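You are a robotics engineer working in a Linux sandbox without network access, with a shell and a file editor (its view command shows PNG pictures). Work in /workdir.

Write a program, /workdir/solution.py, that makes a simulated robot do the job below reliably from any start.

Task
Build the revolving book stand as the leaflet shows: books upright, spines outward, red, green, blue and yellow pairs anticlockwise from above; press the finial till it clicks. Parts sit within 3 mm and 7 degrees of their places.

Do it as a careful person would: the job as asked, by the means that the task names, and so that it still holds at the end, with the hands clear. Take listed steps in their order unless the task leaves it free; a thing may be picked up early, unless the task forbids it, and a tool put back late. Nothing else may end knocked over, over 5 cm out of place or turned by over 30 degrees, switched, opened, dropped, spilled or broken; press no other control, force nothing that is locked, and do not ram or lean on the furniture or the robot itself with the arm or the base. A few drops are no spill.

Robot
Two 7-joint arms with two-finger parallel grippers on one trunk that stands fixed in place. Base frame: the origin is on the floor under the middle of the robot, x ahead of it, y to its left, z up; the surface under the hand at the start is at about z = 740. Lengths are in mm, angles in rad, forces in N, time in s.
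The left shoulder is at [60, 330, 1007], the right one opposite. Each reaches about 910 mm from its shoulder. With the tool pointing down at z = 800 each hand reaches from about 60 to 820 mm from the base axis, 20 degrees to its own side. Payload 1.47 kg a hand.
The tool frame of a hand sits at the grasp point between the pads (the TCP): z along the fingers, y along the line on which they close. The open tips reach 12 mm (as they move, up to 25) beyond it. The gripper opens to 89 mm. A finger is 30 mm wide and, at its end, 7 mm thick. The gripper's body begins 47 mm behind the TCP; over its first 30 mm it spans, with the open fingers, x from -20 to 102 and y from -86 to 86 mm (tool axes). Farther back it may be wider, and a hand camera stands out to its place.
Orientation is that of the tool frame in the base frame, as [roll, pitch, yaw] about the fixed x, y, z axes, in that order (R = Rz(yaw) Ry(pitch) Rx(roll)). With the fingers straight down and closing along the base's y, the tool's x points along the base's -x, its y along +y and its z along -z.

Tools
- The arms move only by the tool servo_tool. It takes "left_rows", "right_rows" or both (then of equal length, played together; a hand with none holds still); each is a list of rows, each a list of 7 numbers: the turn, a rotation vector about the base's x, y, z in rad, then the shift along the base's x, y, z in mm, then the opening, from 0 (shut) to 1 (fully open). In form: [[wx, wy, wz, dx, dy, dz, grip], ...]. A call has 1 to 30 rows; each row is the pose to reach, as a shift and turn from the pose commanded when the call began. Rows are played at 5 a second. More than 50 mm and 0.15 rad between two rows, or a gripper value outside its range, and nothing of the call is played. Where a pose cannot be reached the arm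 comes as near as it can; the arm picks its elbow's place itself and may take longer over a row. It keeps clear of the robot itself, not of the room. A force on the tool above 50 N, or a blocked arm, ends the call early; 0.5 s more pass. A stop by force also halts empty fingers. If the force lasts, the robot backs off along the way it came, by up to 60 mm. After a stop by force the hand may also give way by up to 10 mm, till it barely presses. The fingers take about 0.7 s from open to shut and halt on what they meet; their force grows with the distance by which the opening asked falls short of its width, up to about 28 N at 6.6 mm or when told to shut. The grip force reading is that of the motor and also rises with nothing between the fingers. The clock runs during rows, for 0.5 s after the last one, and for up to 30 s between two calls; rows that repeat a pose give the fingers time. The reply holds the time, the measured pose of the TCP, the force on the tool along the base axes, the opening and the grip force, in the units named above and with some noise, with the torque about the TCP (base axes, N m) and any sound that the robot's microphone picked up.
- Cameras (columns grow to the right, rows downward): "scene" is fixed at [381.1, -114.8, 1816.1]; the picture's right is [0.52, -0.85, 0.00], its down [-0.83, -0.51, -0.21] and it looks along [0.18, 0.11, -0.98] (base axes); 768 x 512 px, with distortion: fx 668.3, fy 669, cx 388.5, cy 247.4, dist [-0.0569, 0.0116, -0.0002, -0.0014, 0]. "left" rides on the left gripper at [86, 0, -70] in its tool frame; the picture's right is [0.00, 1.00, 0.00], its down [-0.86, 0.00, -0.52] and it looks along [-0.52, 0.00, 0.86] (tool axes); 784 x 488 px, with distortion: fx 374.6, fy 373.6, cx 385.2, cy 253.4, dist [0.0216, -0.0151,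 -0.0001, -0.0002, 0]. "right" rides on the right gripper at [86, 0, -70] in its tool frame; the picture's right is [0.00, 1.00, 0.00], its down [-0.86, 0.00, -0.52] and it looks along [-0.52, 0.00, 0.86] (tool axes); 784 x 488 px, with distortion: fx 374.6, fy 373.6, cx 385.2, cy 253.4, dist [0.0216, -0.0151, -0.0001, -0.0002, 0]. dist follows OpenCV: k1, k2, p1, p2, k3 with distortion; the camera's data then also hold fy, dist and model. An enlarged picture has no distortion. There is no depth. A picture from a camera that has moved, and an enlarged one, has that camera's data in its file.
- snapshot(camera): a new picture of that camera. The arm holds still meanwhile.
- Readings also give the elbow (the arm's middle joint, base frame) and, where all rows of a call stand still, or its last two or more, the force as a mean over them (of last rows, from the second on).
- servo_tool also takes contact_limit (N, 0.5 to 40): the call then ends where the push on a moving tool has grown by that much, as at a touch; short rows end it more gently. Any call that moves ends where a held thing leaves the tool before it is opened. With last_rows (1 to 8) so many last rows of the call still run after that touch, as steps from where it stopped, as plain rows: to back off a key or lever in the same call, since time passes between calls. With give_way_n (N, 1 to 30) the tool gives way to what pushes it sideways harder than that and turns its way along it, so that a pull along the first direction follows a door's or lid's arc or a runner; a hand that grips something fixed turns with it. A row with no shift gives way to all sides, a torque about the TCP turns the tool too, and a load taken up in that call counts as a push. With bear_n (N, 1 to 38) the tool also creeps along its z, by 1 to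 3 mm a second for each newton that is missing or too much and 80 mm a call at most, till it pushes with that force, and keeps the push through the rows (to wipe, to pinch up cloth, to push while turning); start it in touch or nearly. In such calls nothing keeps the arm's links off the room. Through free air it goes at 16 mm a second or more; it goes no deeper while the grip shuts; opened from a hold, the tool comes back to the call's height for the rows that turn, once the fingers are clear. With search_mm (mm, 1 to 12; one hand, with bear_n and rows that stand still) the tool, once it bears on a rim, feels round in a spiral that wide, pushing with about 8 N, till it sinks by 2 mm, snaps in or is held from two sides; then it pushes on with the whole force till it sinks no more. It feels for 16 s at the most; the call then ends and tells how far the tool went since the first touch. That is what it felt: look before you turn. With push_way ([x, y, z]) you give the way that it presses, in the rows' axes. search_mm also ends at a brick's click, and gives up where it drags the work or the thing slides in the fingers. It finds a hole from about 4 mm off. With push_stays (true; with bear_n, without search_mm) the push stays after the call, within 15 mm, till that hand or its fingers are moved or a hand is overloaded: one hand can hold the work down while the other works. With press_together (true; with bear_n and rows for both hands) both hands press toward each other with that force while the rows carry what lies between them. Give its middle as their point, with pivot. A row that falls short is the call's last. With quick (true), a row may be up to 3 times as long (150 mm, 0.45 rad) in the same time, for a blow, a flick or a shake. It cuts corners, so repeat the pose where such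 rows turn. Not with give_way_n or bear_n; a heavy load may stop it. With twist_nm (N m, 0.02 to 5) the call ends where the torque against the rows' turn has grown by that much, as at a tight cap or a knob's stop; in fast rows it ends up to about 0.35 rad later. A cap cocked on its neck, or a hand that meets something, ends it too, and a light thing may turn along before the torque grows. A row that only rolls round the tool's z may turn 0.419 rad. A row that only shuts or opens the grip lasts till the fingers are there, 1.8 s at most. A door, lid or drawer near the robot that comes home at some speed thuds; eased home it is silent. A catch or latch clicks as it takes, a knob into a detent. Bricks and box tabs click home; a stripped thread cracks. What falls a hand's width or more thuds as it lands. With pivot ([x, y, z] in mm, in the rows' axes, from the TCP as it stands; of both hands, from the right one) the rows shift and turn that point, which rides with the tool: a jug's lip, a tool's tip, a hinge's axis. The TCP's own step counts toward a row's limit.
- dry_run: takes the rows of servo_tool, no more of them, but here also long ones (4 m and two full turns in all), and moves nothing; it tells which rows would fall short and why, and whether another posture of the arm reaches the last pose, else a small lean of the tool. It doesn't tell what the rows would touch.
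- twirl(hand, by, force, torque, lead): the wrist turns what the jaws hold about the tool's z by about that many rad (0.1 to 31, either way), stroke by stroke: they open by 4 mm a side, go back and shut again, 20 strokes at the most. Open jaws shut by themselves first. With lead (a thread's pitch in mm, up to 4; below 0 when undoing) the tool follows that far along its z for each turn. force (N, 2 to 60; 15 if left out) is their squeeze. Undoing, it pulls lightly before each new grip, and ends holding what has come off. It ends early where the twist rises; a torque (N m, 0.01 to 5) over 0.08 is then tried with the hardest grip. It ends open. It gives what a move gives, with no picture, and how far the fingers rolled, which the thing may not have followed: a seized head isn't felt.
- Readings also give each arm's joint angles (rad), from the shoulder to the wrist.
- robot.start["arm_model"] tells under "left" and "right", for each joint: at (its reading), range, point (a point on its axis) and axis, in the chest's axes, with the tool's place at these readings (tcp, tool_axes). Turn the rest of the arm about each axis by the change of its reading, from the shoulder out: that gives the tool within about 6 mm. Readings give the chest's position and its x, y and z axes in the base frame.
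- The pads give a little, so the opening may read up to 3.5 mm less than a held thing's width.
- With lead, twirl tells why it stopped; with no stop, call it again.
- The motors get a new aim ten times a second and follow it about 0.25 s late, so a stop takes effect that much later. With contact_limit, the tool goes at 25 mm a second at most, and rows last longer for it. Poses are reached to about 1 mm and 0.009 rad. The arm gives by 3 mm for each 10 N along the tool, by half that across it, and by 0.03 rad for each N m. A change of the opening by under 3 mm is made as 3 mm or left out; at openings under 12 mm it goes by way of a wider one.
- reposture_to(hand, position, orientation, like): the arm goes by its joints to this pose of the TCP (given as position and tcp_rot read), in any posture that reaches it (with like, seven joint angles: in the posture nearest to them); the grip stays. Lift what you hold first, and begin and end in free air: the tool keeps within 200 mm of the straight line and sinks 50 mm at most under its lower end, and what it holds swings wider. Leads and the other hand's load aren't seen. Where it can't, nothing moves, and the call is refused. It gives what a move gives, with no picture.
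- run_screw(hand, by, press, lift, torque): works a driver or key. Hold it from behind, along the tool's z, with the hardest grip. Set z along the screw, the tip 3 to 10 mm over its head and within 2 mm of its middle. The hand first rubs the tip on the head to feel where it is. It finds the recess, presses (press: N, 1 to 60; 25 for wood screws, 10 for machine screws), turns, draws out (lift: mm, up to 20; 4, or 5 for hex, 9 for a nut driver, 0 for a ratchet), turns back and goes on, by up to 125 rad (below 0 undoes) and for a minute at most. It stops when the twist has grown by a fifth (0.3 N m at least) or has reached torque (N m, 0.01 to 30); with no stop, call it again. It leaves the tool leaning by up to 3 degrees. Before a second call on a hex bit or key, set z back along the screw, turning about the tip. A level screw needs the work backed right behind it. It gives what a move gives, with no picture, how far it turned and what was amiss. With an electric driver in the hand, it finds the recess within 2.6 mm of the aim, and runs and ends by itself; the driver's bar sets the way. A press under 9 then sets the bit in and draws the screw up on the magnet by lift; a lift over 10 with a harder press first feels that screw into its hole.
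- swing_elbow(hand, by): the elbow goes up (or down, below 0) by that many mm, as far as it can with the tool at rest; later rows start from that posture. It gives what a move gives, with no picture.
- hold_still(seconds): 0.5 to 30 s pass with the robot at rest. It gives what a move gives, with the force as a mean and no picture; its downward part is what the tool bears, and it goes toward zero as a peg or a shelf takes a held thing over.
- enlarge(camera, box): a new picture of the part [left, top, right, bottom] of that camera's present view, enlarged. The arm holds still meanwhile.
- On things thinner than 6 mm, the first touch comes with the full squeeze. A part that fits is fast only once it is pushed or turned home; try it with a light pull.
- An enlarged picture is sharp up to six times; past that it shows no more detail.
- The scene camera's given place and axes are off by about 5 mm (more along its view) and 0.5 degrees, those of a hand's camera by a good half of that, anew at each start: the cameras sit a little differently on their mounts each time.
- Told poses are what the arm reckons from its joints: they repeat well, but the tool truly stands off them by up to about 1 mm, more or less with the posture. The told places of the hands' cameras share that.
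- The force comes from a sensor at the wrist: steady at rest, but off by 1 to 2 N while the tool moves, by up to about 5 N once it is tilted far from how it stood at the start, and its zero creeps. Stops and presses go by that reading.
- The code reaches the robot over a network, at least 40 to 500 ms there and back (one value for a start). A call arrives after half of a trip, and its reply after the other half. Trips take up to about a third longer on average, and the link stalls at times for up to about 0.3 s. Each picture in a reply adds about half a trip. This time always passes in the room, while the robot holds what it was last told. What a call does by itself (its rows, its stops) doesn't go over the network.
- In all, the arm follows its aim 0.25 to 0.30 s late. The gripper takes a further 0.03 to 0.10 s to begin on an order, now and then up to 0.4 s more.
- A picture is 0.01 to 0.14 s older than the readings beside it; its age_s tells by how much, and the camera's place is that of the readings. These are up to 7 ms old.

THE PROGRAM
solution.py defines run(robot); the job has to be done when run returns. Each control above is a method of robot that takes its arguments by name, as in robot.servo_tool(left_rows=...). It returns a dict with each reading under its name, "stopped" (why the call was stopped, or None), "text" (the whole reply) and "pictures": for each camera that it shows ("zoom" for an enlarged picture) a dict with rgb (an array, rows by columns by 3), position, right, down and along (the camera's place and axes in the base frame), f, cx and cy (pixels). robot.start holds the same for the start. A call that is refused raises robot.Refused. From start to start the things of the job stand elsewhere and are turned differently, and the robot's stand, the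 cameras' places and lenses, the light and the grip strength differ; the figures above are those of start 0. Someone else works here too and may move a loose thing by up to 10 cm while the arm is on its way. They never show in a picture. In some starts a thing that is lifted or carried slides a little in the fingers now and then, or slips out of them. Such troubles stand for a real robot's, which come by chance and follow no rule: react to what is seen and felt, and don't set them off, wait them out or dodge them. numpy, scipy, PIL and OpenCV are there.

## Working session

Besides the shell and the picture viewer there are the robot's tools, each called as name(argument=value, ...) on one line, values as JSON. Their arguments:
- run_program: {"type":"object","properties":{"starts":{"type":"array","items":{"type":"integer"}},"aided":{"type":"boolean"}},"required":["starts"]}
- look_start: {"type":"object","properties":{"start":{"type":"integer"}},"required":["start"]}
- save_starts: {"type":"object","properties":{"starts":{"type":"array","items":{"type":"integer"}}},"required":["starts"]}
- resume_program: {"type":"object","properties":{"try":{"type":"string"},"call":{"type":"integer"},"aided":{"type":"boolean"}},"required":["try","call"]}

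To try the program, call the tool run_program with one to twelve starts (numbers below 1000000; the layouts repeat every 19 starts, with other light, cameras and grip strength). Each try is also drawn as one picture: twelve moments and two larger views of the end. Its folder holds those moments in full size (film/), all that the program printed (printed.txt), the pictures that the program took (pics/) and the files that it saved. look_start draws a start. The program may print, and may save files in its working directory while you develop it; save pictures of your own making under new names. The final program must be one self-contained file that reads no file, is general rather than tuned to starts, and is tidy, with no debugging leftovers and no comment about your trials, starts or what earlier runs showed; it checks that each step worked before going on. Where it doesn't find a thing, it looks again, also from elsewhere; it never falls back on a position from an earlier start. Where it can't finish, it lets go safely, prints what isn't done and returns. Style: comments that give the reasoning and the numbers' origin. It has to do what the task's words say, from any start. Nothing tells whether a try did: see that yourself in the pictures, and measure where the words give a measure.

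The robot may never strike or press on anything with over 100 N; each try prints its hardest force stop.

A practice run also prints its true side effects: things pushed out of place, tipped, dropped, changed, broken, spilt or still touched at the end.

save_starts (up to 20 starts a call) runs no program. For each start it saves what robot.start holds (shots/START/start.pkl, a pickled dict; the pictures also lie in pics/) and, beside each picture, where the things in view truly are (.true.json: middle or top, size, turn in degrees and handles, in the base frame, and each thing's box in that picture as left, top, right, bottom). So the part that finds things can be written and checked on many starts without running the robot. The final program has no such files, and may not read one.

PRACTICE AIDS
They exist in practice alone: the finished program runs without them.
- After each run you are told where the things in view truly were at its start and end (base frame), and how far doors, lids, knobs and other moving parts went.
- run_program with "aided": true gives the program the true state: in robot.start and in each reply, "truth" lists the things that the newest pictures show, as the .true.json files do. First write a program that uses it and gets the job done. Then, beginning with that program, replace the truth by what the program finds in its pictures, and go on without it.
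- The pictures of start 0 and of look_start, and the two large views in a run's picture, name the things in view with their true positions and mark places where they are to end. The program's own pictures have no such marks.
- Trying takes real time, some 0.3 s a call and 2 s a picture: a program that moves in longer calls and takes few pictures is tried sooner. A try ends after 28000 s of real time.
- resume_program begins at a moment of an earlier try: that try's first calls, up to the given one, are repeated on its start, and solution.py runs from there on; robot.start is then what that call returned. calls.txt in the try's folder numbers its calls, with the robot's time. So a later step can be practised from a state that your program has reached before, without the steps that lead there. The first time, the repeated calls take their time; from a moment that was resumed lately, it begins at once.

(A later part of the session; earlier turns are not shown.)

```bash
cd /workdir && cat src/30_bench.py
```

```text
# ---------------------------------------------------------------------------------------------
# The workbench: what stands where, and taking things up.
# ---------------------------------------------------------------------------------------------

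# Where the TCP goes (x, y, heading) for the pictures that cover each arm's half of the table.
LOOKOUTS = {"left": [(330, 290, -0.4), (400, 20, 0.3), (580, 130, 0.0), (520, 330, -1.5)],
            "right": [(330, -480, 0.4), (330, -200, -0.3), (600, -250, 0.0), (530, -520, 1.5)]}
FINDERS = {FOOT: find_foot, LOWER_DECK: find_lower_deck, TOP_DECK: find_top_deck, PARTITION: find_partitions,
           RING: find_ring, FINIAL: find_finial, BOOK: find_books, POST: find_posts}
PARTS_OF = {"left": list(FINDERS)[:6], "right": list(FINDERS)[6:]}
KIT = ([(shape, None) for shape in [FOOT, RING, LOWER_DECK, TOP_DECK, FINIAL] + [PARTITION, POST] * 4]
       + [(BOOK, cover) for cover in PAIRS * 2])
# The support of a fit from which a thing counts as seen, and the least that will do with other signs.
SEEN, FAINT = 0.45, 0.27


def rest(thing, eye):
    """Pictures tell lean and distance least well, so a thing that is nearly level at nearly the
    height of a known surface is put there, along the line of sight. Posts lean in their rack."""
    racked = thing.shape is POST and thing.stands
    if norm(thing.slant) < 0.035 and not racked:
        thing.turn_by(thing.slant)
    above = min((thing.bottom - level for level in (TABLE, TRAY + 2 * racked, DECK_SEAT + PLATE)), key=abs)
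    if abs(above) < 4:
        way = thing.middle - eye
        thing.pose = thing.pose.shifted(-above * way / way[2])


class Bench:
    def __init__(self, robot):
        self.robot, self.left, self.right = robot, Hand(robot, "left"), Hand(robot, "right")
        self.loose, self.built = [], []
        self.overviews = {"left": [], "right": []}
        self.table = None
        self.deck = None                    # the uppermost deck that is on the spindle
        self.working = self.trying = None   # the arm at work, and the grasp it is going for
        # Within one step: where a lost part may well be, grasps that failed, places that proved empty.
        self.hints, self.tried, self.doubted = [], [], []

    @property
    def spindle(self):
        hubs = [self.deck] if self.deck else self.loose_ones(FOOT)
        return at_height(hubs[0].pose.p, TABLE) if hubs else np.zeros(3)

    def loose_ones(self, shape, cover=None):
        return [thing for thing in self.loose if thing.shape is shape and cover in (None, thing.cover)]

    def others(self, *things):
        return [other for other in self.loose + self.built if other not in things]

    def obstacles(self, *ignored):
        return np.vstack([thing.cloud for thing in self.others(*ignored) + self.table.fixtures])

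    def missing(self):
        return list((Counter(KIT) - Counter((thing.shape, thing.cover) for thing in self.others())).elements())

    def use(self, hand):
        """Only one arm works at a time; the other waits at its own side of the table."""
        if self.working not in (None, hand):
            self.park(self.working)
        self.working = hand

    def park(self, hand):
        hand.travel(tool_pose([300, 570 * hand.sign, 1060], 0.0))

    # ----- Looking -----

    def fit(self, thing, views, shift, rise, lean, yaw, guess=None):
        """Fits a thing whose place, height, lean and yaw are known to about these amounts."""
        guess = thing.at(guess or thing.pose)
        spread = np.sqrt(np.square([[shift, shift, rise], [lean, lean, yaw]]) @ guess.pose.R ** 2).ravel()
        spread[5] *= not isinstance(thing.shape, Turned)
        near = [other for other in self.others(thing, self.working.thing) if norm(other.middle - guess.middle) < 170]
        return best_fit(thing.shape, guess.pose, views, spread, thing.shape.middle, near)

    def recognise(self, thing, views, doubt=3.0, fallen=False):
        """Fits a thing that is known to within `doubt` mm and returns the support."""
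        guesses, lean, yaw = [thing.pose], 0.015 if thing.shape in (POST, PARTITION) else 0.004, 0.015 * doubt
        if fallen or norm(thing.slant) > 0.03:
            lean = yaw = 0.1 if fallen else yaw
        if thing.shape is FINIAL and not fallen:
            # It is too small to tell from afar which way round it lies.
            floor = at_height(thing.middle, thing.bottom)
            guesses, yaw = guesses + [upright(floor)] + [lying_finial(floor, k * PI / 3) for k in range(6)], 0.35
        fit = max((self.fit(thing, views, doubt, 3, lean, yaw, guess) for guess in guesses), key=lambda f: f.support)
        if fit.support > FAINT:
            thing.pose = fit.pose
            thing.simplify()
        return fit.support

    def read_book(self, book, views):
        """Tells a book's cover, turns its pose the right way round and up, and returns the support."""
        screens, lean, ways = self.others(book), 0.004 if norm(book.slant) < 0.03 else 0.03, []
        book.cover = cover_of(book, views, screens)
        if not book.cover:
            return 0.0
        for way in (book.at(book.pose), book.at(book.pose @ upright([-2.2, 0, 0], PI))):
            if label_is_low(way, views, screens):
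                way.turn_by([PI, 0, 0])
            ways.append(self.fit(book, views, 1.5, 2, lean, 0.03, way.pose))
        fit = max(ways, key=lambda fit: fit.support + 0.3 * spine_evidence(book.at(fit.pose), views, screens))
        book.pose = fit.pose
        return fit.support

    def take_stock(self, views, shapes, fallen=False):
        """Looks for the missing things of these shapes: places that fit by colour, then by outline."""
        for shape in shapes:
            wanted = [cover for kind, cover in self.missing() if kind is shape]
            if not wanted:
                continue
            plan = Plan(views, self.others(), self.table.area)
            trials = [(score, pose, False) for score, pose in FINDERS[shape](plan)]
            trials += [(0.55, hint.pose, False) for hint in self.hints if hint.shape is shape]
            for cover in set(wanted) if fallen else []:
                rivals = {other for _, other in self.missing()} - {cover, None}
                trials += [(score, pose, True) for score, pose in find_fallen(
                    Thing(shape, Pose(), cover), views, self.others() + self.table.fixtures, rivals, self.table.area)]
            rated = []
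            for score, pose, anyhow in trials:
                thing = Thing(shape, pose)
                if not self.taken(thing):
                    support = self.recognise(thing, views, 3, anyhow)
                    if shape is BOOK and anyhow and support > FAINT:
                        support = self.read_book(thing, views)
                    # One view alone is easily fooled, as by a tray's rim seen end on.
                    score += support - 0.3 * max(1.8 - sum(view.sees(thing.cloud).mean() for view in views), 0)
                    score -= 0.15 * sum(norm(place - thing.middle) < 10 for place in self.doubted)
                    if support > FAINT and score > 1.0:
                        rated.append((score, thing))
            found = []
            for _, thing in sorted(rated, key=lambda pair: -pair[0]):
                if len(found) < len(wanted) and not self.taken(thing):
                    found.append(thing)
                    self.loose.append(thing)
            for book in found if shape is BOOK else []:
                self.read_book(book, views)
                if not book.cover or sum(thing.cover == book.cover for thing in self.others()) > 2:
                    self.loose.remove(book)

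    def taken(self, thing):
        """Whether a supposed thing is only a known one over again, or a drawing on the leaflet."""
        return any(distances(thing.middle[None], other.cloud)[0] < 8 if other.shape is LEAFLET
                   else norm(thing.middle - other.middle) < 20 and FOOT not in (other.shape, thing.shape)
                   for other in self.others() + self.table.fixtures if other.shape not in TRAYS)

    def restock(self, views, things, shapes, fallen):
        """Checks that these things are still where they were, and looks for those that are not."""
        for thing in things:
            if self.recognise(thing, views) < SEEN:
                self.loose.remove(thing)
        self.take_stock(views, shapes, fallen)

    def survey(self, hand, attempt=0):
        """Looks over an arm's half of the table, on later attempts from other places."""
        self.use(hand)
        aside = turn_z(2.4 * attempt)[:, 1] * 50 * (attempt > 1)
        views = []
        for x, y, heading in LOOKOUTS[hand.side]:
            lookout = tool_pose(aside + [x, y, 1070], heading, CAMERA_TILT)
            if not views and not self.overviews[hand.side]:
                hand.straighten(lookout)
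            hand.travel(lookout, opening=0)
            views.append(hand.look())
        hand.balance = np.median([view.felt_balance() for view in views], axis=0)
        self.overviews[hand.side] = views
        self.review(hand, attempt > 0)

    def review(self, hand, fallen=False):
        """Lists what an arm's overviews show: its own parts, or after a mishap any that are missing."""
        self.table = Table(self.overviews["left"] + self.overviews["right"])
        own = PARTS_OF[hand.side]
        self.restock(self.overviews[hand.side], [thing for thing in self.loose if thing.shape in own],
                     FINDERS if fallen else own, fallen)

    def look_round(self, hand, place, attempt=0):
        """Looks at a place from four sides, and finds out afresh what lies there."""
        views, points = [], self.obstacles()
        headings = np.array([-2.3, -0.77, 0.77, 2.3]) + 0.45 * np.sin(2.4 * attempt)
        for heading in hand.bearing(place) + headings * (1 if hand.wrist() < 0 else -1):
            # The place shows between the open fingers, which hide only the far corners.
            tool = tool_pose(at_height(place, 960) + 40 * turn_z(heading)[:, 0], heading)
            with suppress(OutOfReach):
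                self.view_from(hand, points, tool, FULL_OPENING)
            views.append(hand.look())
        if self.deck and norm((self.spindle - place)[:2]) < 220:
            self.see_stand(views)
        self.restock(views, [thing for thing in self.loose if norm((thing.middle - place)[:2]) < 140], FINDERS, True)

    def see_stand(self, views):
        """Measures the deck, which turns freely on its ring, with all that is on it; True if seen."""
        def likeness(pose):
            parts = [thing.at(pose @ thing.seat) for thing in self.built if thing.seat]
            return sum(np.r_[0, view.shows(part.colours[-1], part.cloud[part.cloud[:, 2] > TOP_SEAT - 35])].mean()
                       + Fit(part.shape, part.pose, [view], np.zeros(6)).support for part in parts for view in views)

        fit = self.fit(self.deck, views, 0.8, 0.5, 0.004, 0.04)
        pose = fit.pose
        if fit.support < 0.6:
            fit = max((self.fit(self.deck, views, 3, 0.5, 0.004, 0.08, self.deck.pose @ upright([0, 0, 0], yaw))
                       for yaw in np.arange(-0.7, 0.71, 0.14)), key=lambda fit: fit.support)
            # The deck looks the same after a quarter turn, but what stands on it does not.
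            pose = max((fit.pose @ upright([0, 0, 0], k * PI / 2) for k in range(4)),
                       key=lambda pose: likeness(pose) - 0.3 * pose.angle_to(self.deck.pose))
        if fit.support < SEEN:
            return False
        self.deck.pose = pose
        for thing in self.built:
            if thing.seat:
                thing.pose = pose @ thing.seat
        return True

    def view_from(self, hand, points, tool, opening):
        """Travels to a pose for a picture, drawing back from the leaflet if need be."""
        tool = hand.lifted(hand.within_reach(tool))
        while gap_to(points, tool, finger_boxes(opening) + BODY_BOXES) < 20:
            tool = tool.shifted([-10, 0, 5])
        hand.travel(tool, opening=opening)

    def calibrate_on(self, hand, deck):
        """Looks at the lower deck from four sides and from one step back."""
        self.use(hand)
        bearing, height = hand.bearing(deck.pose.p), max(deck.pose.p[2] + 190, CROSSING + 25)
        fits = []
        for heading, back in ((-2.2, 0), (-0.7, 0), (0, 100), (0.8, 0), (2.3, 0)):
            place = at_height(deck.pose.p, height + back / 4) - back * turn_z(bearing)[:, 0]
            hand.travel(tool_pose(place, bearing + heading), opening=48)
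            fits.append(self.fit(deck, [hand.look()], 5, 4, 0.01, 0.04))
            if fits[-1].support < 0.65:
                raise Trouble("the lower deck is not where it was seen")
            deck.pose = fits[-1].pose
        deck.pose, misfit = calibrate(hand, fits, DECK_SEAT if self.deck else TRAY)
        if misfit > 0.7:
            hand.mount = Pose()
            raise Trouble("the views of the lower deck disagree")

    # ----- Taking things up and putting them down -----

    def rate_grasps(self, hand, grasps, points, least_room=1.5):
        """Those grasps that have room and have not failed twice, the best first, with their worth."""
        rated = []
        for grasp in grasps:
            room = hand.room(points, grasp, grasp.opening)
            tries = sum(norm(grasp.p - other.p) < 12 and grasp.angle_to(other) < 0.4 for other in self.tried)
            if room > least_room and tries < 2:
                rated.append((min(room, 12) + 4 * min(room, 2.5) - grasp.cost - 6 * tries - hand.strain(grasp)
                              - 1.2 * abs(hand.wrist(grasp) - hand.wrist()), grasp))
        return sorted(rated, key=lambda pair: -pair[0])

    def choose(self, hand, thing, grasps):
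        """Settles on a grasp; True if it is one of `grasps`, not just one to move the thing by."""
        points = self.obstacles(thing)
        wanted = self.rate_grasps(hand, grasps(thing), points)
        rated = wanted or self.rate_grasps(hand, any_grasps(thing), points, 0.5)
        self.trying = rated[0][1] if rated else None
        return bool(wanted)

    def sight(self, hand, thing, grasps):
        """Looks closely from beside and then from just above the grasp. Where the two lines of sight
        cross is the thing's height. The closer look comes last, as things may be moved meanwhile."""
        points, eyes, lines = self.obstacles(thing), [], []
        for first in (True, False):
            self.choose(hand, thing, grasps)
            outward = np.arctan2(*(thing.middle - self.spindle)[1::-1]) + len(self.tried)
            grasp = self.trying or Grasp(tool_pose(thing.middle, outward), 30, 40)
            tool = tool_pose(at_height(grasp([0, 0, 20]), thing.top + 45), heading_of(grasp))
            if first:
                self.view_from(hand, points, hand.beside(tool, 45).shifted(35 * UP), grasp.opening)
            else:
                while gap_to(points, tool, finger_boxes(grasp.opening) + BODY_BOXES) < 15:
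                    tool = tool.shifted(5 * UP)
                hand.go(Pose(at_height(tool.p, hand.aim.p[2]), tool.R), tool, opening=grasp.opening)
            view, cover = hand.look(np.vstack([thing.cloud + 6 * first, thing.cloud - 6 * first])), thing.cover
            support = self.recognise(thing, [view], 3 if first else 1.5)
            if first and cover and support > FAINT:
                support = self.read_book(thing, [view])
            if support < SEEN or thing.cover != cover:
                self.loose.remove(thing)
                self.doubted.append(thing.middle)
                raise Trouble(f"the {thing.shape.name} is not where it was seen")
            eyes.append(view.camera.p)
            lines.append(thing.middle - view.camera.p)
        share = np.linalg.lstsq(np.c_[lines[0], -lines[1]], eyes[1] - eyes[0], rcond=None)[0][1]
        thing.pose = thing.pose.shifted((share - 1) * lines[1])
        rest(thing, eyes[1])
        if hand.room(points, grasp, grasp.opening) < 5:
            view = hand.look()
            for other in self.others(thing, *self.built):
                if norm(other.middle - thing.middle) < 80 and self.recognise(other, [view], 1.5) > SEEN:
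                    rest(other, view.camera.p)

    def pick(self, hand, thing):
        """Takes a thing by the chosen grasp and lifts it clear of its rack or neighbours."""
        grasp = self.trying
        if not grasp:
            raise Trouble(f"there is no room for the fingers round the {thing}")
        way = unit(UP - grasp.R[:, 1] * grasp.R[2, 1])
        ready = grasp.shifted(way / way[2] * (hand.aim.p[2] - 12 - grasp.p[2]))
        if hand.aim.angle_to(ready) > 0.2:
            ready = grasp.shifted(way / way[2] * (thing.top + 10 - lowest(grasp, finger_boxes(grasp.opening))))
            hand.travel(hand.lifted(ready), opening=grasp.opening)
            blocked = hand.feel(ready, 25, 5)
        else:
            blocked = hand.go(ready, opening=grasp.opening)
        idle = hand.force, hand.twist
        if blocked or (hand.feel(grasp, 25, 5) and (hand.pose.p - grasp.p) @ way > 2.5):
            raise Trouble(f"the fingers met something on their way to the {thing}")
        hand.set_opening(0)
        if abs(hand.opening - grasp.width) > 3.5:
            hand.set_opening(grasp.opening)
            raise Trouble(f"the fingers missed the {thing}")
        # The pads square the thing to the line on which they close, and centre it.
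        closing = hand.pose.R[:, 1]
        thing.turn_by(np.cross(grasp.R[:, 1], closing) @ thing.pose.R)
        if thing.shape in SAME_UPSIDE_DOWN and thing.pose.R[:, 2] @ grasp.R[:, 2] > 0:
            thing.turn_by([0, PI, 0])
        hand.thing, hand.grasp, self.trying = thing, grasp, None
        hand.hold(thing.pose.shifted(closing * ((hand.pose.p - thing.middle) @ closing)))
        thing.home = thing.pose
        self.hints.append(thing.at(thing.home))
        self.trace_load(hand)
        hand.draw_out(way, *idle)

    def take(self, hand, thing, grasps=plain_grasps):
        """Takes a thing by one of `grasps`, after moving it or standing it up if none has room."""
        for _ in range(4):
            self.sight(hand, thing, grasps)
            ready = self.choose(hand, thing, grasps)
            self.pick(hand, thing)
            if ready:
                return
            self.set_aside(hand, grasps)
            if thing.shape is BOOK and thing.home.R[2, 2] < 0.85:
                # Its label may have been out of sight while it lay.
                hand.travel(thing.pose @ tool_pose([90, 0, 200], 0.0) if thing.stands else hand.aim)
                self.read_book(thing, [hand.look(thing.cloud)])
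        raise Trouble(f"the {thing} cannot be got ready")

    def fit_load(self, hand, shape, view, shift, swing):
        """Fits the load, which may have shifted along and swung about the tool's axes by so much."""
        spread = (np.array([shift, swing]) @ abs(hand.held.R)).ravel()
        return best_fit(shape, hand.thing.pose, [view], spread, hand.held.inverse()([0, 0, 15]))

    def trace_load(self, hand):
        """Notes where the load's crosswise edges show before it is lifted, to tell a slide by."""
        shape = hand.thing.shape
        fit = self.fit_load(hand, shape, hand.look(hand.thing.cloud), [0.4, 0.5, 0.4], [0.005] * 3)
        edges = shape.edges
        if fit.support > SEEN:
            hand.hold(fit.pose)
            edges = fit.traced()
        hand.trace = Shape(shape.name, None, [edges[abs(edges[:, 3:] @ hand.held.R[1]) > 0.6]], [], shape.boxes)

    def see_load(self, hand):
        """Measures how the load sits now. Edges abound, so a slide down, a sag or both at once is
        believed only if it explains several further samples for each freedom that it takes."""
        view, rated = hand.look(hand.thing.cloud), []
        for doubt, along, down, sag in ((0, 0.2, 0.2, 0.002), (4, 0.2, 4, 0.002), (5, 0.4, 0.4, 0.07), (10, 3, 4, 0.07)):
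            fit = self.fit_load(hand, hand.trace, view, [along, 0, down], [0, sag, 0])
            rated.append(((~fit.met).sum() + doubt if len(fit.met) else 999, fit.pose))
            if rated[-1][0] <= doubt + 4:
                break
        hand.hold(min(rated, key=lambda pair: pair[0])[1])
        fit = self.fit_load(hand, hand.thing.shape, view, [0, 0.4, 0], [0.005, 0, 0.005])
        if fit.support < FAINT:
            raise Trouble(f"the {hand.thing} does not sit in the fingers as it should")
        hand.hold(fit.pose)

    def put(self, hand, z, limit):
        """Lowers the load till it rests; True if that is at the height `z`. One that seems to stop
        short may only have slid down in the fingers."""
        hand.lower(z, limit)
        if hand.thing.pose.p[2] > z + 2.5:
            self.see_load(hand)
        return hand.thing.pose.p[2] < z + 3

    def set_down(self, hand, goal):
        hand.travel(hand.lifted(hand.holding_at(goal)))
        if not hand.feel(hand.holding_at(goal.shifted(UP * 24)), 25, 6):
            hand.settle(goal.shifted(UP * 22))
            hand.lower(goal.p[2], 3)
        hand.release()
        hand.go(hand.aim.shifted(UP * 30), speed=60)
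        hand.rise()

    def spots(self, foot=None):
        """Places on the table, and how much bare felt there is round each."""
        places, bare = self.table.spots(foot)
        return places, np.minimum(bare, distances(places, self.obstacles(foot, self.working.thing)))

    def set_aside(self, hand, grasps):
        """Puts the load on a roomy spot, away from the stand to be, turned so that `grasps` suit it."""
        thing, (places, bare) = hand.thing, self.spots()
        points = np.vstack([self.obstacles(thing)] + [TOP_DECK.cloud + at_height(self.spindle, z)
                                                      for z in np.linspace(DECK_SEAT, TOP_SEAT, 3)])
        lack = (3 * np.maximum(thing.shape.size.max() / 2 + 20 - bare, 0)
                + np.maximum(200 - distances(places, self.spindle[None]), 0)
                + np.maximum(90 - distances(places, points[points[:, 2] > DECK_SEAT + 8]), 0)
                + np.maximum(abs(distances(places, SHOULDER[hand.side][None]) - 470) - 160, 0)
                + 0.02 * distances(places, thing.middle[None]))
        rated = []
        for _ in range(6):
            place, least = places[lack.argmin()], lack.min()
            lack[distances(places, place[None]) < 60] = 999
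            for heading in np.arange(12) * PI / 6:
                tool = tool_pose(place, heading, hand.grasp.set_tilt)
                there = thing.at(tool @ hand.held)
                tool = tool.shifted(place - at_height(there.middle, there.bottom))
                there = thing.at(tool @ hand.held)
                there.simplify()
                room, later = hand.room(points, tool, hand.grasp.opening), self.rate_grasps(hand, grasps(there), points)
                rated.append((room + 20 * min(room, 4) - hand.strain(tool) - 0.5 * least
                              + (later[0][0] if later else -15), tool))
        self.set_down(hand, max(rated, key=lambda pair: pair[0])[1] @ hand.held)
        thing.simplify()
        rest(thing, thing.middle + UP)
```

```bash
cd /workdir && cat src/10_base.py src/25_grasp.py; cat dev/harness.py dev/drive.py dev/go.sh dev/mk.sh dev/lg.sh
```

```text
"""Builds the revolving book stand in the leaflet's order."""
import itertools
from collections import Counter
from contextlib import suppress
from functools import partial

import cv2
import numpy as np
from scipy import ndimage
from scipy.spatial import cKDTree
from scipy.spatial.transform import Rotation

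PI = np.pi
UP = np.array([0.0, 0.0, 1.0])
TABLE = 740.0
TRAY = 748.0
FULL_OPENING = 89.0
SHOULDER = {"left": np.array([60.0, 330.0, 1007.0]), "right": np.array([60.0, -330.0, 1007.0])}
CAMERA_TILT = 0.543


class Trouble(Exception):
    """A step did not work out."""


class OutOfReach(Trouble):
    """An arm stopped short in free air."""


def turn(vector):
    return Rotation.from_rotvec(np.array(vector, float)).as_matrix()


def turn_z(angle):
    c, s = np.cos(angle), np.sin(angle)
    return np.array([[c, -s, 0.0], [s, c, 0.0], [0.0, 0.0, 1.0]])


def turn_vector(matrix):
    return Rotation.from_matrix(matrix).as_rotvec()


def wrap(angle, period=2 * PI):
    return (angle + period / 2) % period - period / 2


def norm(vector):
    return float(np.linalg.norm(vector))


def unit(vector):
    return vector / norm(vector)


def grid(*axes):
    return np.stack(np.meshgrid(*axes, indexing="ij"), axis=-1).reshape(-1, len(axes)).astype(float)


def at_height(point, z):
    return np.array([point[0], point[1], z], float)


def distances(points, others):
    """How far each point is from the nearest of the others, seen from above."""
    return cKDTree(others[:, :2]).query(points[:, :2])[0]


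class Pose:
    """A place p and axes R; `a @ b` chains two poses, `a(points)` carries points along."""

    def __init__(self, p=(0, 0, 0), R=np.eye(3)):
        self.p, self.R = np.array(p, float), np.array(R, float)

    def __call__(self, points):
        return np.asarray(points, float) @ self.R.T + self.p

    def __matmul__(self, other):
        return Pose(self(other.p), self.R @ other.R)

    def inverse(self):
        return Pose(-self.p @ self.R, self.R.T)

    def shifted(self, by):
        return Pose(self.p + by, self.R)

    def toward(self, other, share):
        return Pose(self.p + share * (other.p - self.p), turn(share * turn_vector(other.R @ self.R.T)) @ self.R)

    def angle_to(self, other):
        return norm(turn_vector(self.R @ other.R.T))

    @property
    def yaw(self):
        """Taken from the y axis, which stays level when a hand tilts about its closing line."""
        return float(np.arctan2(-self.R[0, 1], self.R[1, 1]))


def upright(point, yaw=0.0):
    return Pose(point, turn_z(yaw))


def nudged(pose, step, about=(0, 0, 0)):
    """The pose after a shift and a turn (six numbers) in its own axes, about a point of its own."""
    R = turn(step[3:])
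    return pose @ Pose(np.add(step[:3], about) - R @ about, R)


def tool_pose(point, heading, tilt=0.0):
    """Fingers down with the camera on the side `heading`; `tilt` swings the tips to that side."""
    return Pose(point, turn_z(heading) @ np.diag([1.0, -1.0, -1.0]) @ turn([0, tilt, 0]))


def heading_of(tool):
    return wrap(tool.yaw + PI)


def tip_reach(opening):
    """How far the tips stand beyond the TCP: they swing on 55 mm links, from 25 mm at an
    opening of 18 mm to 12 mm when fully open."""
    return np.sqrt(55.0 ** 2 - ((opening - 18.0) / 2) ** 2) - 30.0
# ---------------------------------------------------------------------------------------------
# Ways to take hold of things.
# ---------------------------------------------------------------------------------------------

# For a standing part: its width where it is gripped, the opening on the way there, and how high
# above its underside the fingertips end.
GRIPS = {FOOT: (8, 30, 105), RING: (36, 46, 1.2), LOWER_DECK: (31, 48, 70), PARTITION: (5, 17, 63),
         POST: (13, 28, 70), BOOK: (24, 33, 52), TOP_DECK: (36, 50, 9.5), FINIAL: (22, 31, 2)}
# The ribbed fingers do not fit between book and partition. So a book is held toward its spine,
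# set down too far out (its middle still 6 mm inside the deck's edge) and then pushed in.
BOOK_GRIP, BOOK_OUT = 19.5, 24.0


class Grasp(Pose):
    """A pose of the tool round a thing. `cost` marks a second choice, and `set_tilt` is the tilt
    of the hand at which the thing can be set down again."""

    def __init__(self, tool, width, opening, cost=0.0, set_tilt=0.0):
        super().__init__(tool.p, tool.R)
        self.width, self.opening, self.cost, self.set_tilt = width, opening, cost, set_tilt


def top_grasp(thing, heading, along=0.0, higher=0.0):
    """Fingers down along a standing thing; `heading` and `along` count from its own x."""
    width, opening, tips = GRIPS[thing.shape]
    return Grasp(thing.pose @ tool_pose([along, 0, tips + higher + tip_reach(width)], heading),
                 width, opening, cost=higher)


def plain_grasps(thing):
    ways = 24 if isinstance(thing.shape, Turned) else 4 if thing.shape in (LOWER_DECK, TOP_DECK) else 2
    return [top_grasp(thing, 2 * PI * k / ways) for k in range(ways) if thing.stands]


def book_grasps(book):
    return [top_grasp(book, heading, BOOK_GRIP, higher) for heading in (0, PI) for higher in (0, 8) if book.stands]


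def post_grasps(post):
    """A post cannot be stood on the table, so one that has fallen goes into its hole with the hand tilted."""
    return plain_grasps(post) if post.pose.R[2, 2] > 0.99 else any_grasps(post, [(UP, 0), (-UP, 0)])


def finial_grasps(finial):
    """A lying finial is taken by its base with the bulb toward the camera, so that swinging the
    camera up stands it upright. Starting 0.26 rad backward keeps the palm off the top deck, and
    the fingers' edges end only 5.5 mm under the finial."""
    if abs(finial.pose.R[2, 2] + FINIAL_DROOP) > 0.15:
        return plain_grasps(finial)
    level = finial.pose @ Pose([0, 0, 7], turn([0, -PI / 2 - FINIAL_DROOP, 0]))
    return [Grasp(level @ tool_pose([0, 0, 0], 0.0, -0.26) @ Pose([3, 0, -20.5]), *GRIPS[FINIAL][:2])]


def ways_to_rest(thing):
    """Directions of a thing that may point up when it is put down, each with a cost."""
    if isinstance(thing.shape, Turned):
        lying = -np.eye(3)[0]
        return [(up, 0) for up in {RING: (UP, -UP), FINIAL: (UP, lying), POST: (lying,)}[thing.shape]]
    sideways = [(side * axis, 14) for axis in np.eye(3)[:2] for side in (1, -1)]
    return sideways + [(UP, 0), (-UP, 0 if thing.shape in SAME_UPSIDE_DOWN else 20)]


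def pinch_face(shape, axis):
    """Points 1.5 mm apart, midway between the pads, where a pinch along one of its axes holds a part."""
    face = shape.middle + grid(*[[0] if k == axis else np.linspace(-size, size, int(size / 0.75) + 1)
                                 for k, size in enumerate(shape.size / 2)])
    if isinstance(shape, Turned):
        radius = np.interp(face[:, 2], *shape.profile.T)
        face = face[(np.hypot(face[:, 0], face[:, 1]) < 2.5) & (radius > radius.max() - 0.6)]
    return face


def any_grasps(thing, rests=None):
    """Ways to pinch a thing however it lies, such that it can be put down in one of `rests`.
    Near the table the hand can tilt from 0.87 rad camera down to 1.2 rad camera up, so a pinch at one
    tilt and a release at another give the thing a quarter turn."""
    shape, grasps = thing.shape, plain_grasps(thing)
    if shape in (FOOT, LOWER_DECK, TOP_DECK):
        return grasps
    floor, cloud = thing.bottom + 1.2, thing.cloud
    pinches = list(enumerate(thing.pose.R.T))
    if isinstance(shape, Turned) and thing.stands:
        pinches = [(1, thing.pose.R @ turn_z(k * PI / 6)[:, 1]) for k in range(6)]
    for (axis, closing), side, tilt in itertools.product(pinches, (1, -1), (0, -0.45, 0.4, 0.75, 1.05)):
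        closing, width = side * closing, shape.size[axis]
        if width > 75 or abs(closing[2]) > 0.72:
            continue
        down = unit(closing * closing[2] - UP)
        across = np.cross(closing, down)
        R = np.c_[across, closing, down] @ turn([0, tilt, 0])
        ups = [(cost, thing.pose.R @ up) for up, cost in rests or ways_to_rest(thing)]
        ways = [(cost, np.arctan2(up @ R[:, 0], -up @ R[:, 2]), up) for cost, up in ups if abs(up @ closing) < 0.01]
        ways = [(cost + 2 * abs(then - 0.15), then, up) for cost, then, up in ways if -0.87 < then < 1.2]
        if not ways:
            continue
        cost, set_tilt, up = min(ways, key=lambda way: way[0])
        face = thing.pose(pinch_face(shape, axis))
        pads = box_corners(((-15, -width / 2 - 11, -38), (15, width / 2 + 11, 0))) @ R.T
        for along, depth in itertools.product((0, -6, 6, -12, 12, -20, 20), (7, 20)):
            # The fingertips' lowest corner goes `depth` under the face's top, but not into the floor.
            tips = face.mean(0) + along * across + 15 * np.clip(2 * tilt, -1, 1) * R[:, 0]
            tips = tips + down * ((face @ down).min() + depth - ((tips + pads) @ down).max())
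            tips = tips + down / down[2] * max(floor - (tips + pads)[:, 2].min(), 0)
            x, _, z = ((face - tips) @ R).T
            held = face[(abs(x) < 15) & (z < 0) & (z > -38)]
            if len(held) >= 8 and ((tips + pads) @ up).min() > (cloud @ up).min() + 0.8:
                shaky = 25 / np.sqrt(len(held)) + 0.1 * norm(held.mean(0) - thing.middle) + 2 * abs(tilt)
                grasps.append(Grasp(Pose(tips - tip_reach(width) * R[:, 2], R), width, width + 9, cost + shaky, set_tilt))
    return grasps
import pickle as _pk, time as _time, os as _os, traceback as _tb
np.set_printoptions(precision=2,suppress=True,linewidth=200)
_PLAN=[]; _RNG=[]; _JOB=[]; _LOG=[]; _VIEWS=[]; _CROPS=[]; _N=[0]; _T=[0.0]; _TRUTH=[None]; _FITS=[]
def log(*a):
    _LOG.append('%d %.0f '%(_N[0],_T[0])+' '.join(('%.2f'%x if isinstance(x,float) else str(x)) for x in a))
    open('log.txt','a').write(_LOG[-1]+'\n')
def ps(p): return '%s yaw %.2f lean %s'%(p.p,np.degrees(p.yaw),np.degrees(np.arcsin(np.clip(p.R[:2,2],-1,1))))
class _Spy:
    def __init__(s,r): s.r=r; s.start=r.start; s.Refused=r.Refused
    def __getattr__(s,n):
        f=getattr(s.r,n)
        def g(**k):
            _N[0]+=1
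            drop=False
            if _PLAN and n=='servo_tool' and _JOB[0].working.thing:
                h=_JOB[0].working; key=h.side+'_rows'
                if len(k[key])>_PLAN[0]:
                    i=_PLAN.pop(); drop=True; k=dict({key:k[key][:i+2]}); log('DROP',h.thing)
                    for row in k[key][i:]: row[6]=(h.grasp.width+12)/89
                else: _PLAN[0]-=len(k[key])
            try:
                r=f(**k)
                if drop: _N[0]+=1; r=dict(f(**{key:[[0]*7]}),stopped='the held thing left the tool')
            except Exception as e: log('REFUSED',n,e); raise
            _T[0]=r.get('clock',_T[0])
            if r.get('truth'): _TRUTH[0]=r['truth']
            if n in('servo_tool','reposture_to'):
                side=k.get('hand') or ('left' if 'left_rows' in k else 'right'); rows=k.get(side+'_rows',[[0]*7])
                opt={a:b for a,b in k.items() if a in('contact_limit','bear_n','search_mm','give_way_n')}
                ex={a:b for a,b in r.items() if not(a.startswith(('left','right','chest')) or a in('clock','text','pictures','truth')) and b}
                log('  .',side[0],n[:3],len(rows),np.round(rows[-1][3:6],1),*opt.items(),'->',r[side+'_position'],'F',r[side+'_ft_force'],'o',r[side+'_opening'],'j357',np.array(r[side+'_joint angles'])[[2,4,6]],ex or '')
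            return r
        return g
_vi=View.__init__
def _vinit(s,pic,hand):
    _vi(s,pic,hand); s.n=len(_VIEWS)
    _VIEWS.append(dict(side=hand.side,call=_N[0],jpg=cv2.imencode('.jpg',np.ascontiguousarray(pic['rgb'],np.uint8),[1,98,cv2.IMWRITE_JPEG_SAMPLING_FACTOR,cv2.IMWRITE_JPEG_SAMPLING_FACTOR_444])[1],pic={k:v for k,v in pic.items() if k!='rgb'},tool=(hand.pose.p,hand.pose.R),opening=hand.opening,truth=_TRUTH[0],load=hand.thing and (hand.thing.shape.name,hand.thing.pose.p,hand.thing.pose.R)))
View.__init__=_vinit
_bf=best_fit
def best_fit(shape,guess,views,spread,about=(0,0,0),screens=()):
    f=_bf(shape,guess,views,spread,about,screens)
    log('fit#%d'%len(_FITS),shape.name,[getattr(v,'n',-1) for v in views],'s=%.2f'%f.support,ps(f.pose),'step',f.step[:3],np.degrees(f.step[3:]))
    _FITS.append(dict(shape=shape.name,guess=(guess.p,guess.R),pose=(f.pose.p,f.pose.R),views=[getattr(v,'n',-1) for v in views],spread=spread,about=about,support=f.support,screens=[(t.shape.name,t.pose.p,t.pose.R) for t in screens]))
    return f
_print=print
def print(*a): log('PRINT',*a); _print(' '.join(map(str,a))[:70] if str(a[0]).startswith('Not done') else ' '.join(map(str,a)))
def _dump(hands):
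    _pk.dump(dict(views=_VIEWS,fits=_FITS,mount={h.side:(h.mount.p,h.mount.R) for h in hands},balance={h.side:h.balance for h in hands}),open('dump.pkl','wb'))
import re as _re, io as _io, zlib as _zl
_SH={s.name:s for s in (FOOT,RING,LOWER_DECK,TOP_DECK,PARTITION,POST,FINIAL,BOOK,LEAFLET,*TRAYS)}
class _P(_pk.Pickler):
    def persistent_id(s,o):
        if isinstance(o,Shape): return o.name
        if isinstance(o,_Spy): return 'robot'
def _vget(s):
    d=dict(s.__dict__); d.pop('smooth'); d.pop('masks',None); d['rgb']=cv2.imencode('.jpg',s.rgb,[1,95])[1]; return d
def _vset(s,d):
    s.__dict__.update(d); s.rgb=cv2.imdecode(d['rgb'],1); s.smooth=cv2.GaussianBlur(s.rgb.astype(np.float32),(0,0),0.9); s.masks={}
View.__getstate__=_vget; View.__setstate__=_vset
import sys as _sys, types as _ty
_m=_ty.ModuleType('_ck'); _sys.modules['_ck']=_m
for _c in (Job,Hand,View,Pose,Thing,Grasp,Table): _c.__module__='_ck'; setattr(_m,_c.__name__,_c)
def _wrap(cls,name,show):
    f=getattr(cls,name)
    def g(s,*a,**k):
        r=f(s,*a,**k); log(name.upper(),*show(s,r,*a)); return r
    setattr(cls,name,g)
_wrap(Bench,'restock',lambda s,r,*a:['missing',[(k.name,c) for k,c in s.missing() if k in a[2]],len(s.table.fixtures),'; '.join('%s %s %.0f%s'%(t,t.pose.p.round(),np.degrees(t.pose.yaw),'' if t.stands else ' up %s'%t.pose.R[2]) for t in s.loose[::-1] if t.shape in a[2])])
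_pick=Bench.pick
def _pick2(s,h,t):
    g=s.trying
    log('PICK',t,ps(t.pose),'up',t.pose.R[2],'bottom',float(t.bottom),*(['grasp',ps(g),'w',float(g.width),'room',float(h.room(s.obstacles(t),g,g.opening)),'cost',float(g.cost),'set',float(g.set_tilt)] if g else []))
    return _pick(s,h,t)
Bench.pick=_pick2
_wrap(Job,'see_finial',lambda s,r,*a:[float(r)])
_wrap(Bench,'calibrate_on',lambda s,r,h,d:[h.mount.p,np.degrees(turn_vector(h.mount.R))])
_sl=Bench.see_load
def _sl2(s,h):
    was=h.held
    try: _sl(s,h)
    finally: log('SEE_LOAD',h.thing,'n',len(h.trace.edges),'moved',h.held.p-was.p,np.degrees(turn_vector(h.held.R@was.R.T)))
Bench.see_load=_sl2
_wrap(Hand,'lower',lambda s,r,*a:[s.thing,r,s.thing.pose.p,float(a[0])])
_wrap(Hand,'settle',lambda s,r,*a:[ps(a[0].inverse()@s.thing.pose)])
_wrap(Job,'see_book',lambda s,r,*a:[ps(r)])
_att=Job.attempt
def _attempt(s,name,hand,step):
    if name==_STOP: raise SystemExit
    if _re.search(_SKIP,name): return True
    log('STEP',name)
    _PLAN[:]=[int(_RNG[0].integers(2,55))] if _re.search(_DROP,name) else []
    b=_io.BytesIO(); _P(b).dump((s,name,_N[0])); open('ck_%d.pkl'%_N[0],'wb').write(b.getvalue())
    return _att(s,name,hand,step)
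Job.attempt=_attempt
def run(robot):
    robot=_Spy(robot)
    if _CK:
        class U(_pk.Unpickler):
            def persistent_load(s,i): return robot if i=='robot' else _SH[i]
        import base64
        job,first,_N[0]=U(_io.BytesIO(base64.b64decode(_CK))).load()
    else: job,first=Job(robot),None
    _JOB[:]=[job]; _RNG[:]=[np.random.default_rng(int(abs(sum(robot.start['left_position'])*10)+robot.start['pictures']['left']['rgb'].sum()%1000))]
    try:
        steps=list(job.steps()); k=[n for n,_,_ in steps].index(first) if first else 0
        if hasattr(job,'work'): job.work(steps[k:])
        else:
            for st in steps[k:]: job.attempt(*st)
    except SystemExit: pass
    except Trouble as t: print(t)
    except Exception: print(_tb.format_exc()[-700:])
    _dump([job.left,job.right])
#!/bin/bash
# go.sh [stop step name] [checkpoint file] : builds the logging version
cd /workdir; python3 - "$@" <<'Q'
import sys,base64,os
a=sys.argv[1:]+['','']
open('dev/_cfg.py','w').write('_SKIP=%r\n_DROP=%r\n_STOP=%r\n_CK=%r\n'%(os.environ.get('SKIP','@'),os.environ.get('DROP','@'),a[0],base64.b64encode(open(a[1],'rb').read()).decode() if a[1] else ''))
Q
dev/mk.sh dev/_cfg.py dev/harness.py dev/drive.py
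#!/bin/bash
# concatenates src/*.py (and any extra files) into solution.py
cd /workdir; python3 - "$@" <<'P'
import sys,glob
parts=[open(f).read().strip('\n') for f in sorted(glob.glob('src/*.py'))+sys.argv[1:]]
s='\n\n\n'.join(parts)+'\n'
compile(s,'solution.py','exec')
open('solution.py','w').write(s)
open('dev/sol.py','w').write('\n\n\n'.join(parts[:len(parts)-len(sys.argv)+1])+'\n')
P
#!/bin/bash
# lg.sh RUN [from call] [to call] [egrep pattern]
awk -v a=${2:-0} -v b=${3:-99999} '$1>=a&&$1<=b' /workdir/runs/$1/log.txt | grep -E -- "${4:-.}" | sed 's/  */ /g; s/\[ /[/g; s/ \]/]/g; s/the force on the tool changed by as much.*/TOUCH/; s/(.contact_limit., /CL/' | cut -c1-${W:-200}
```

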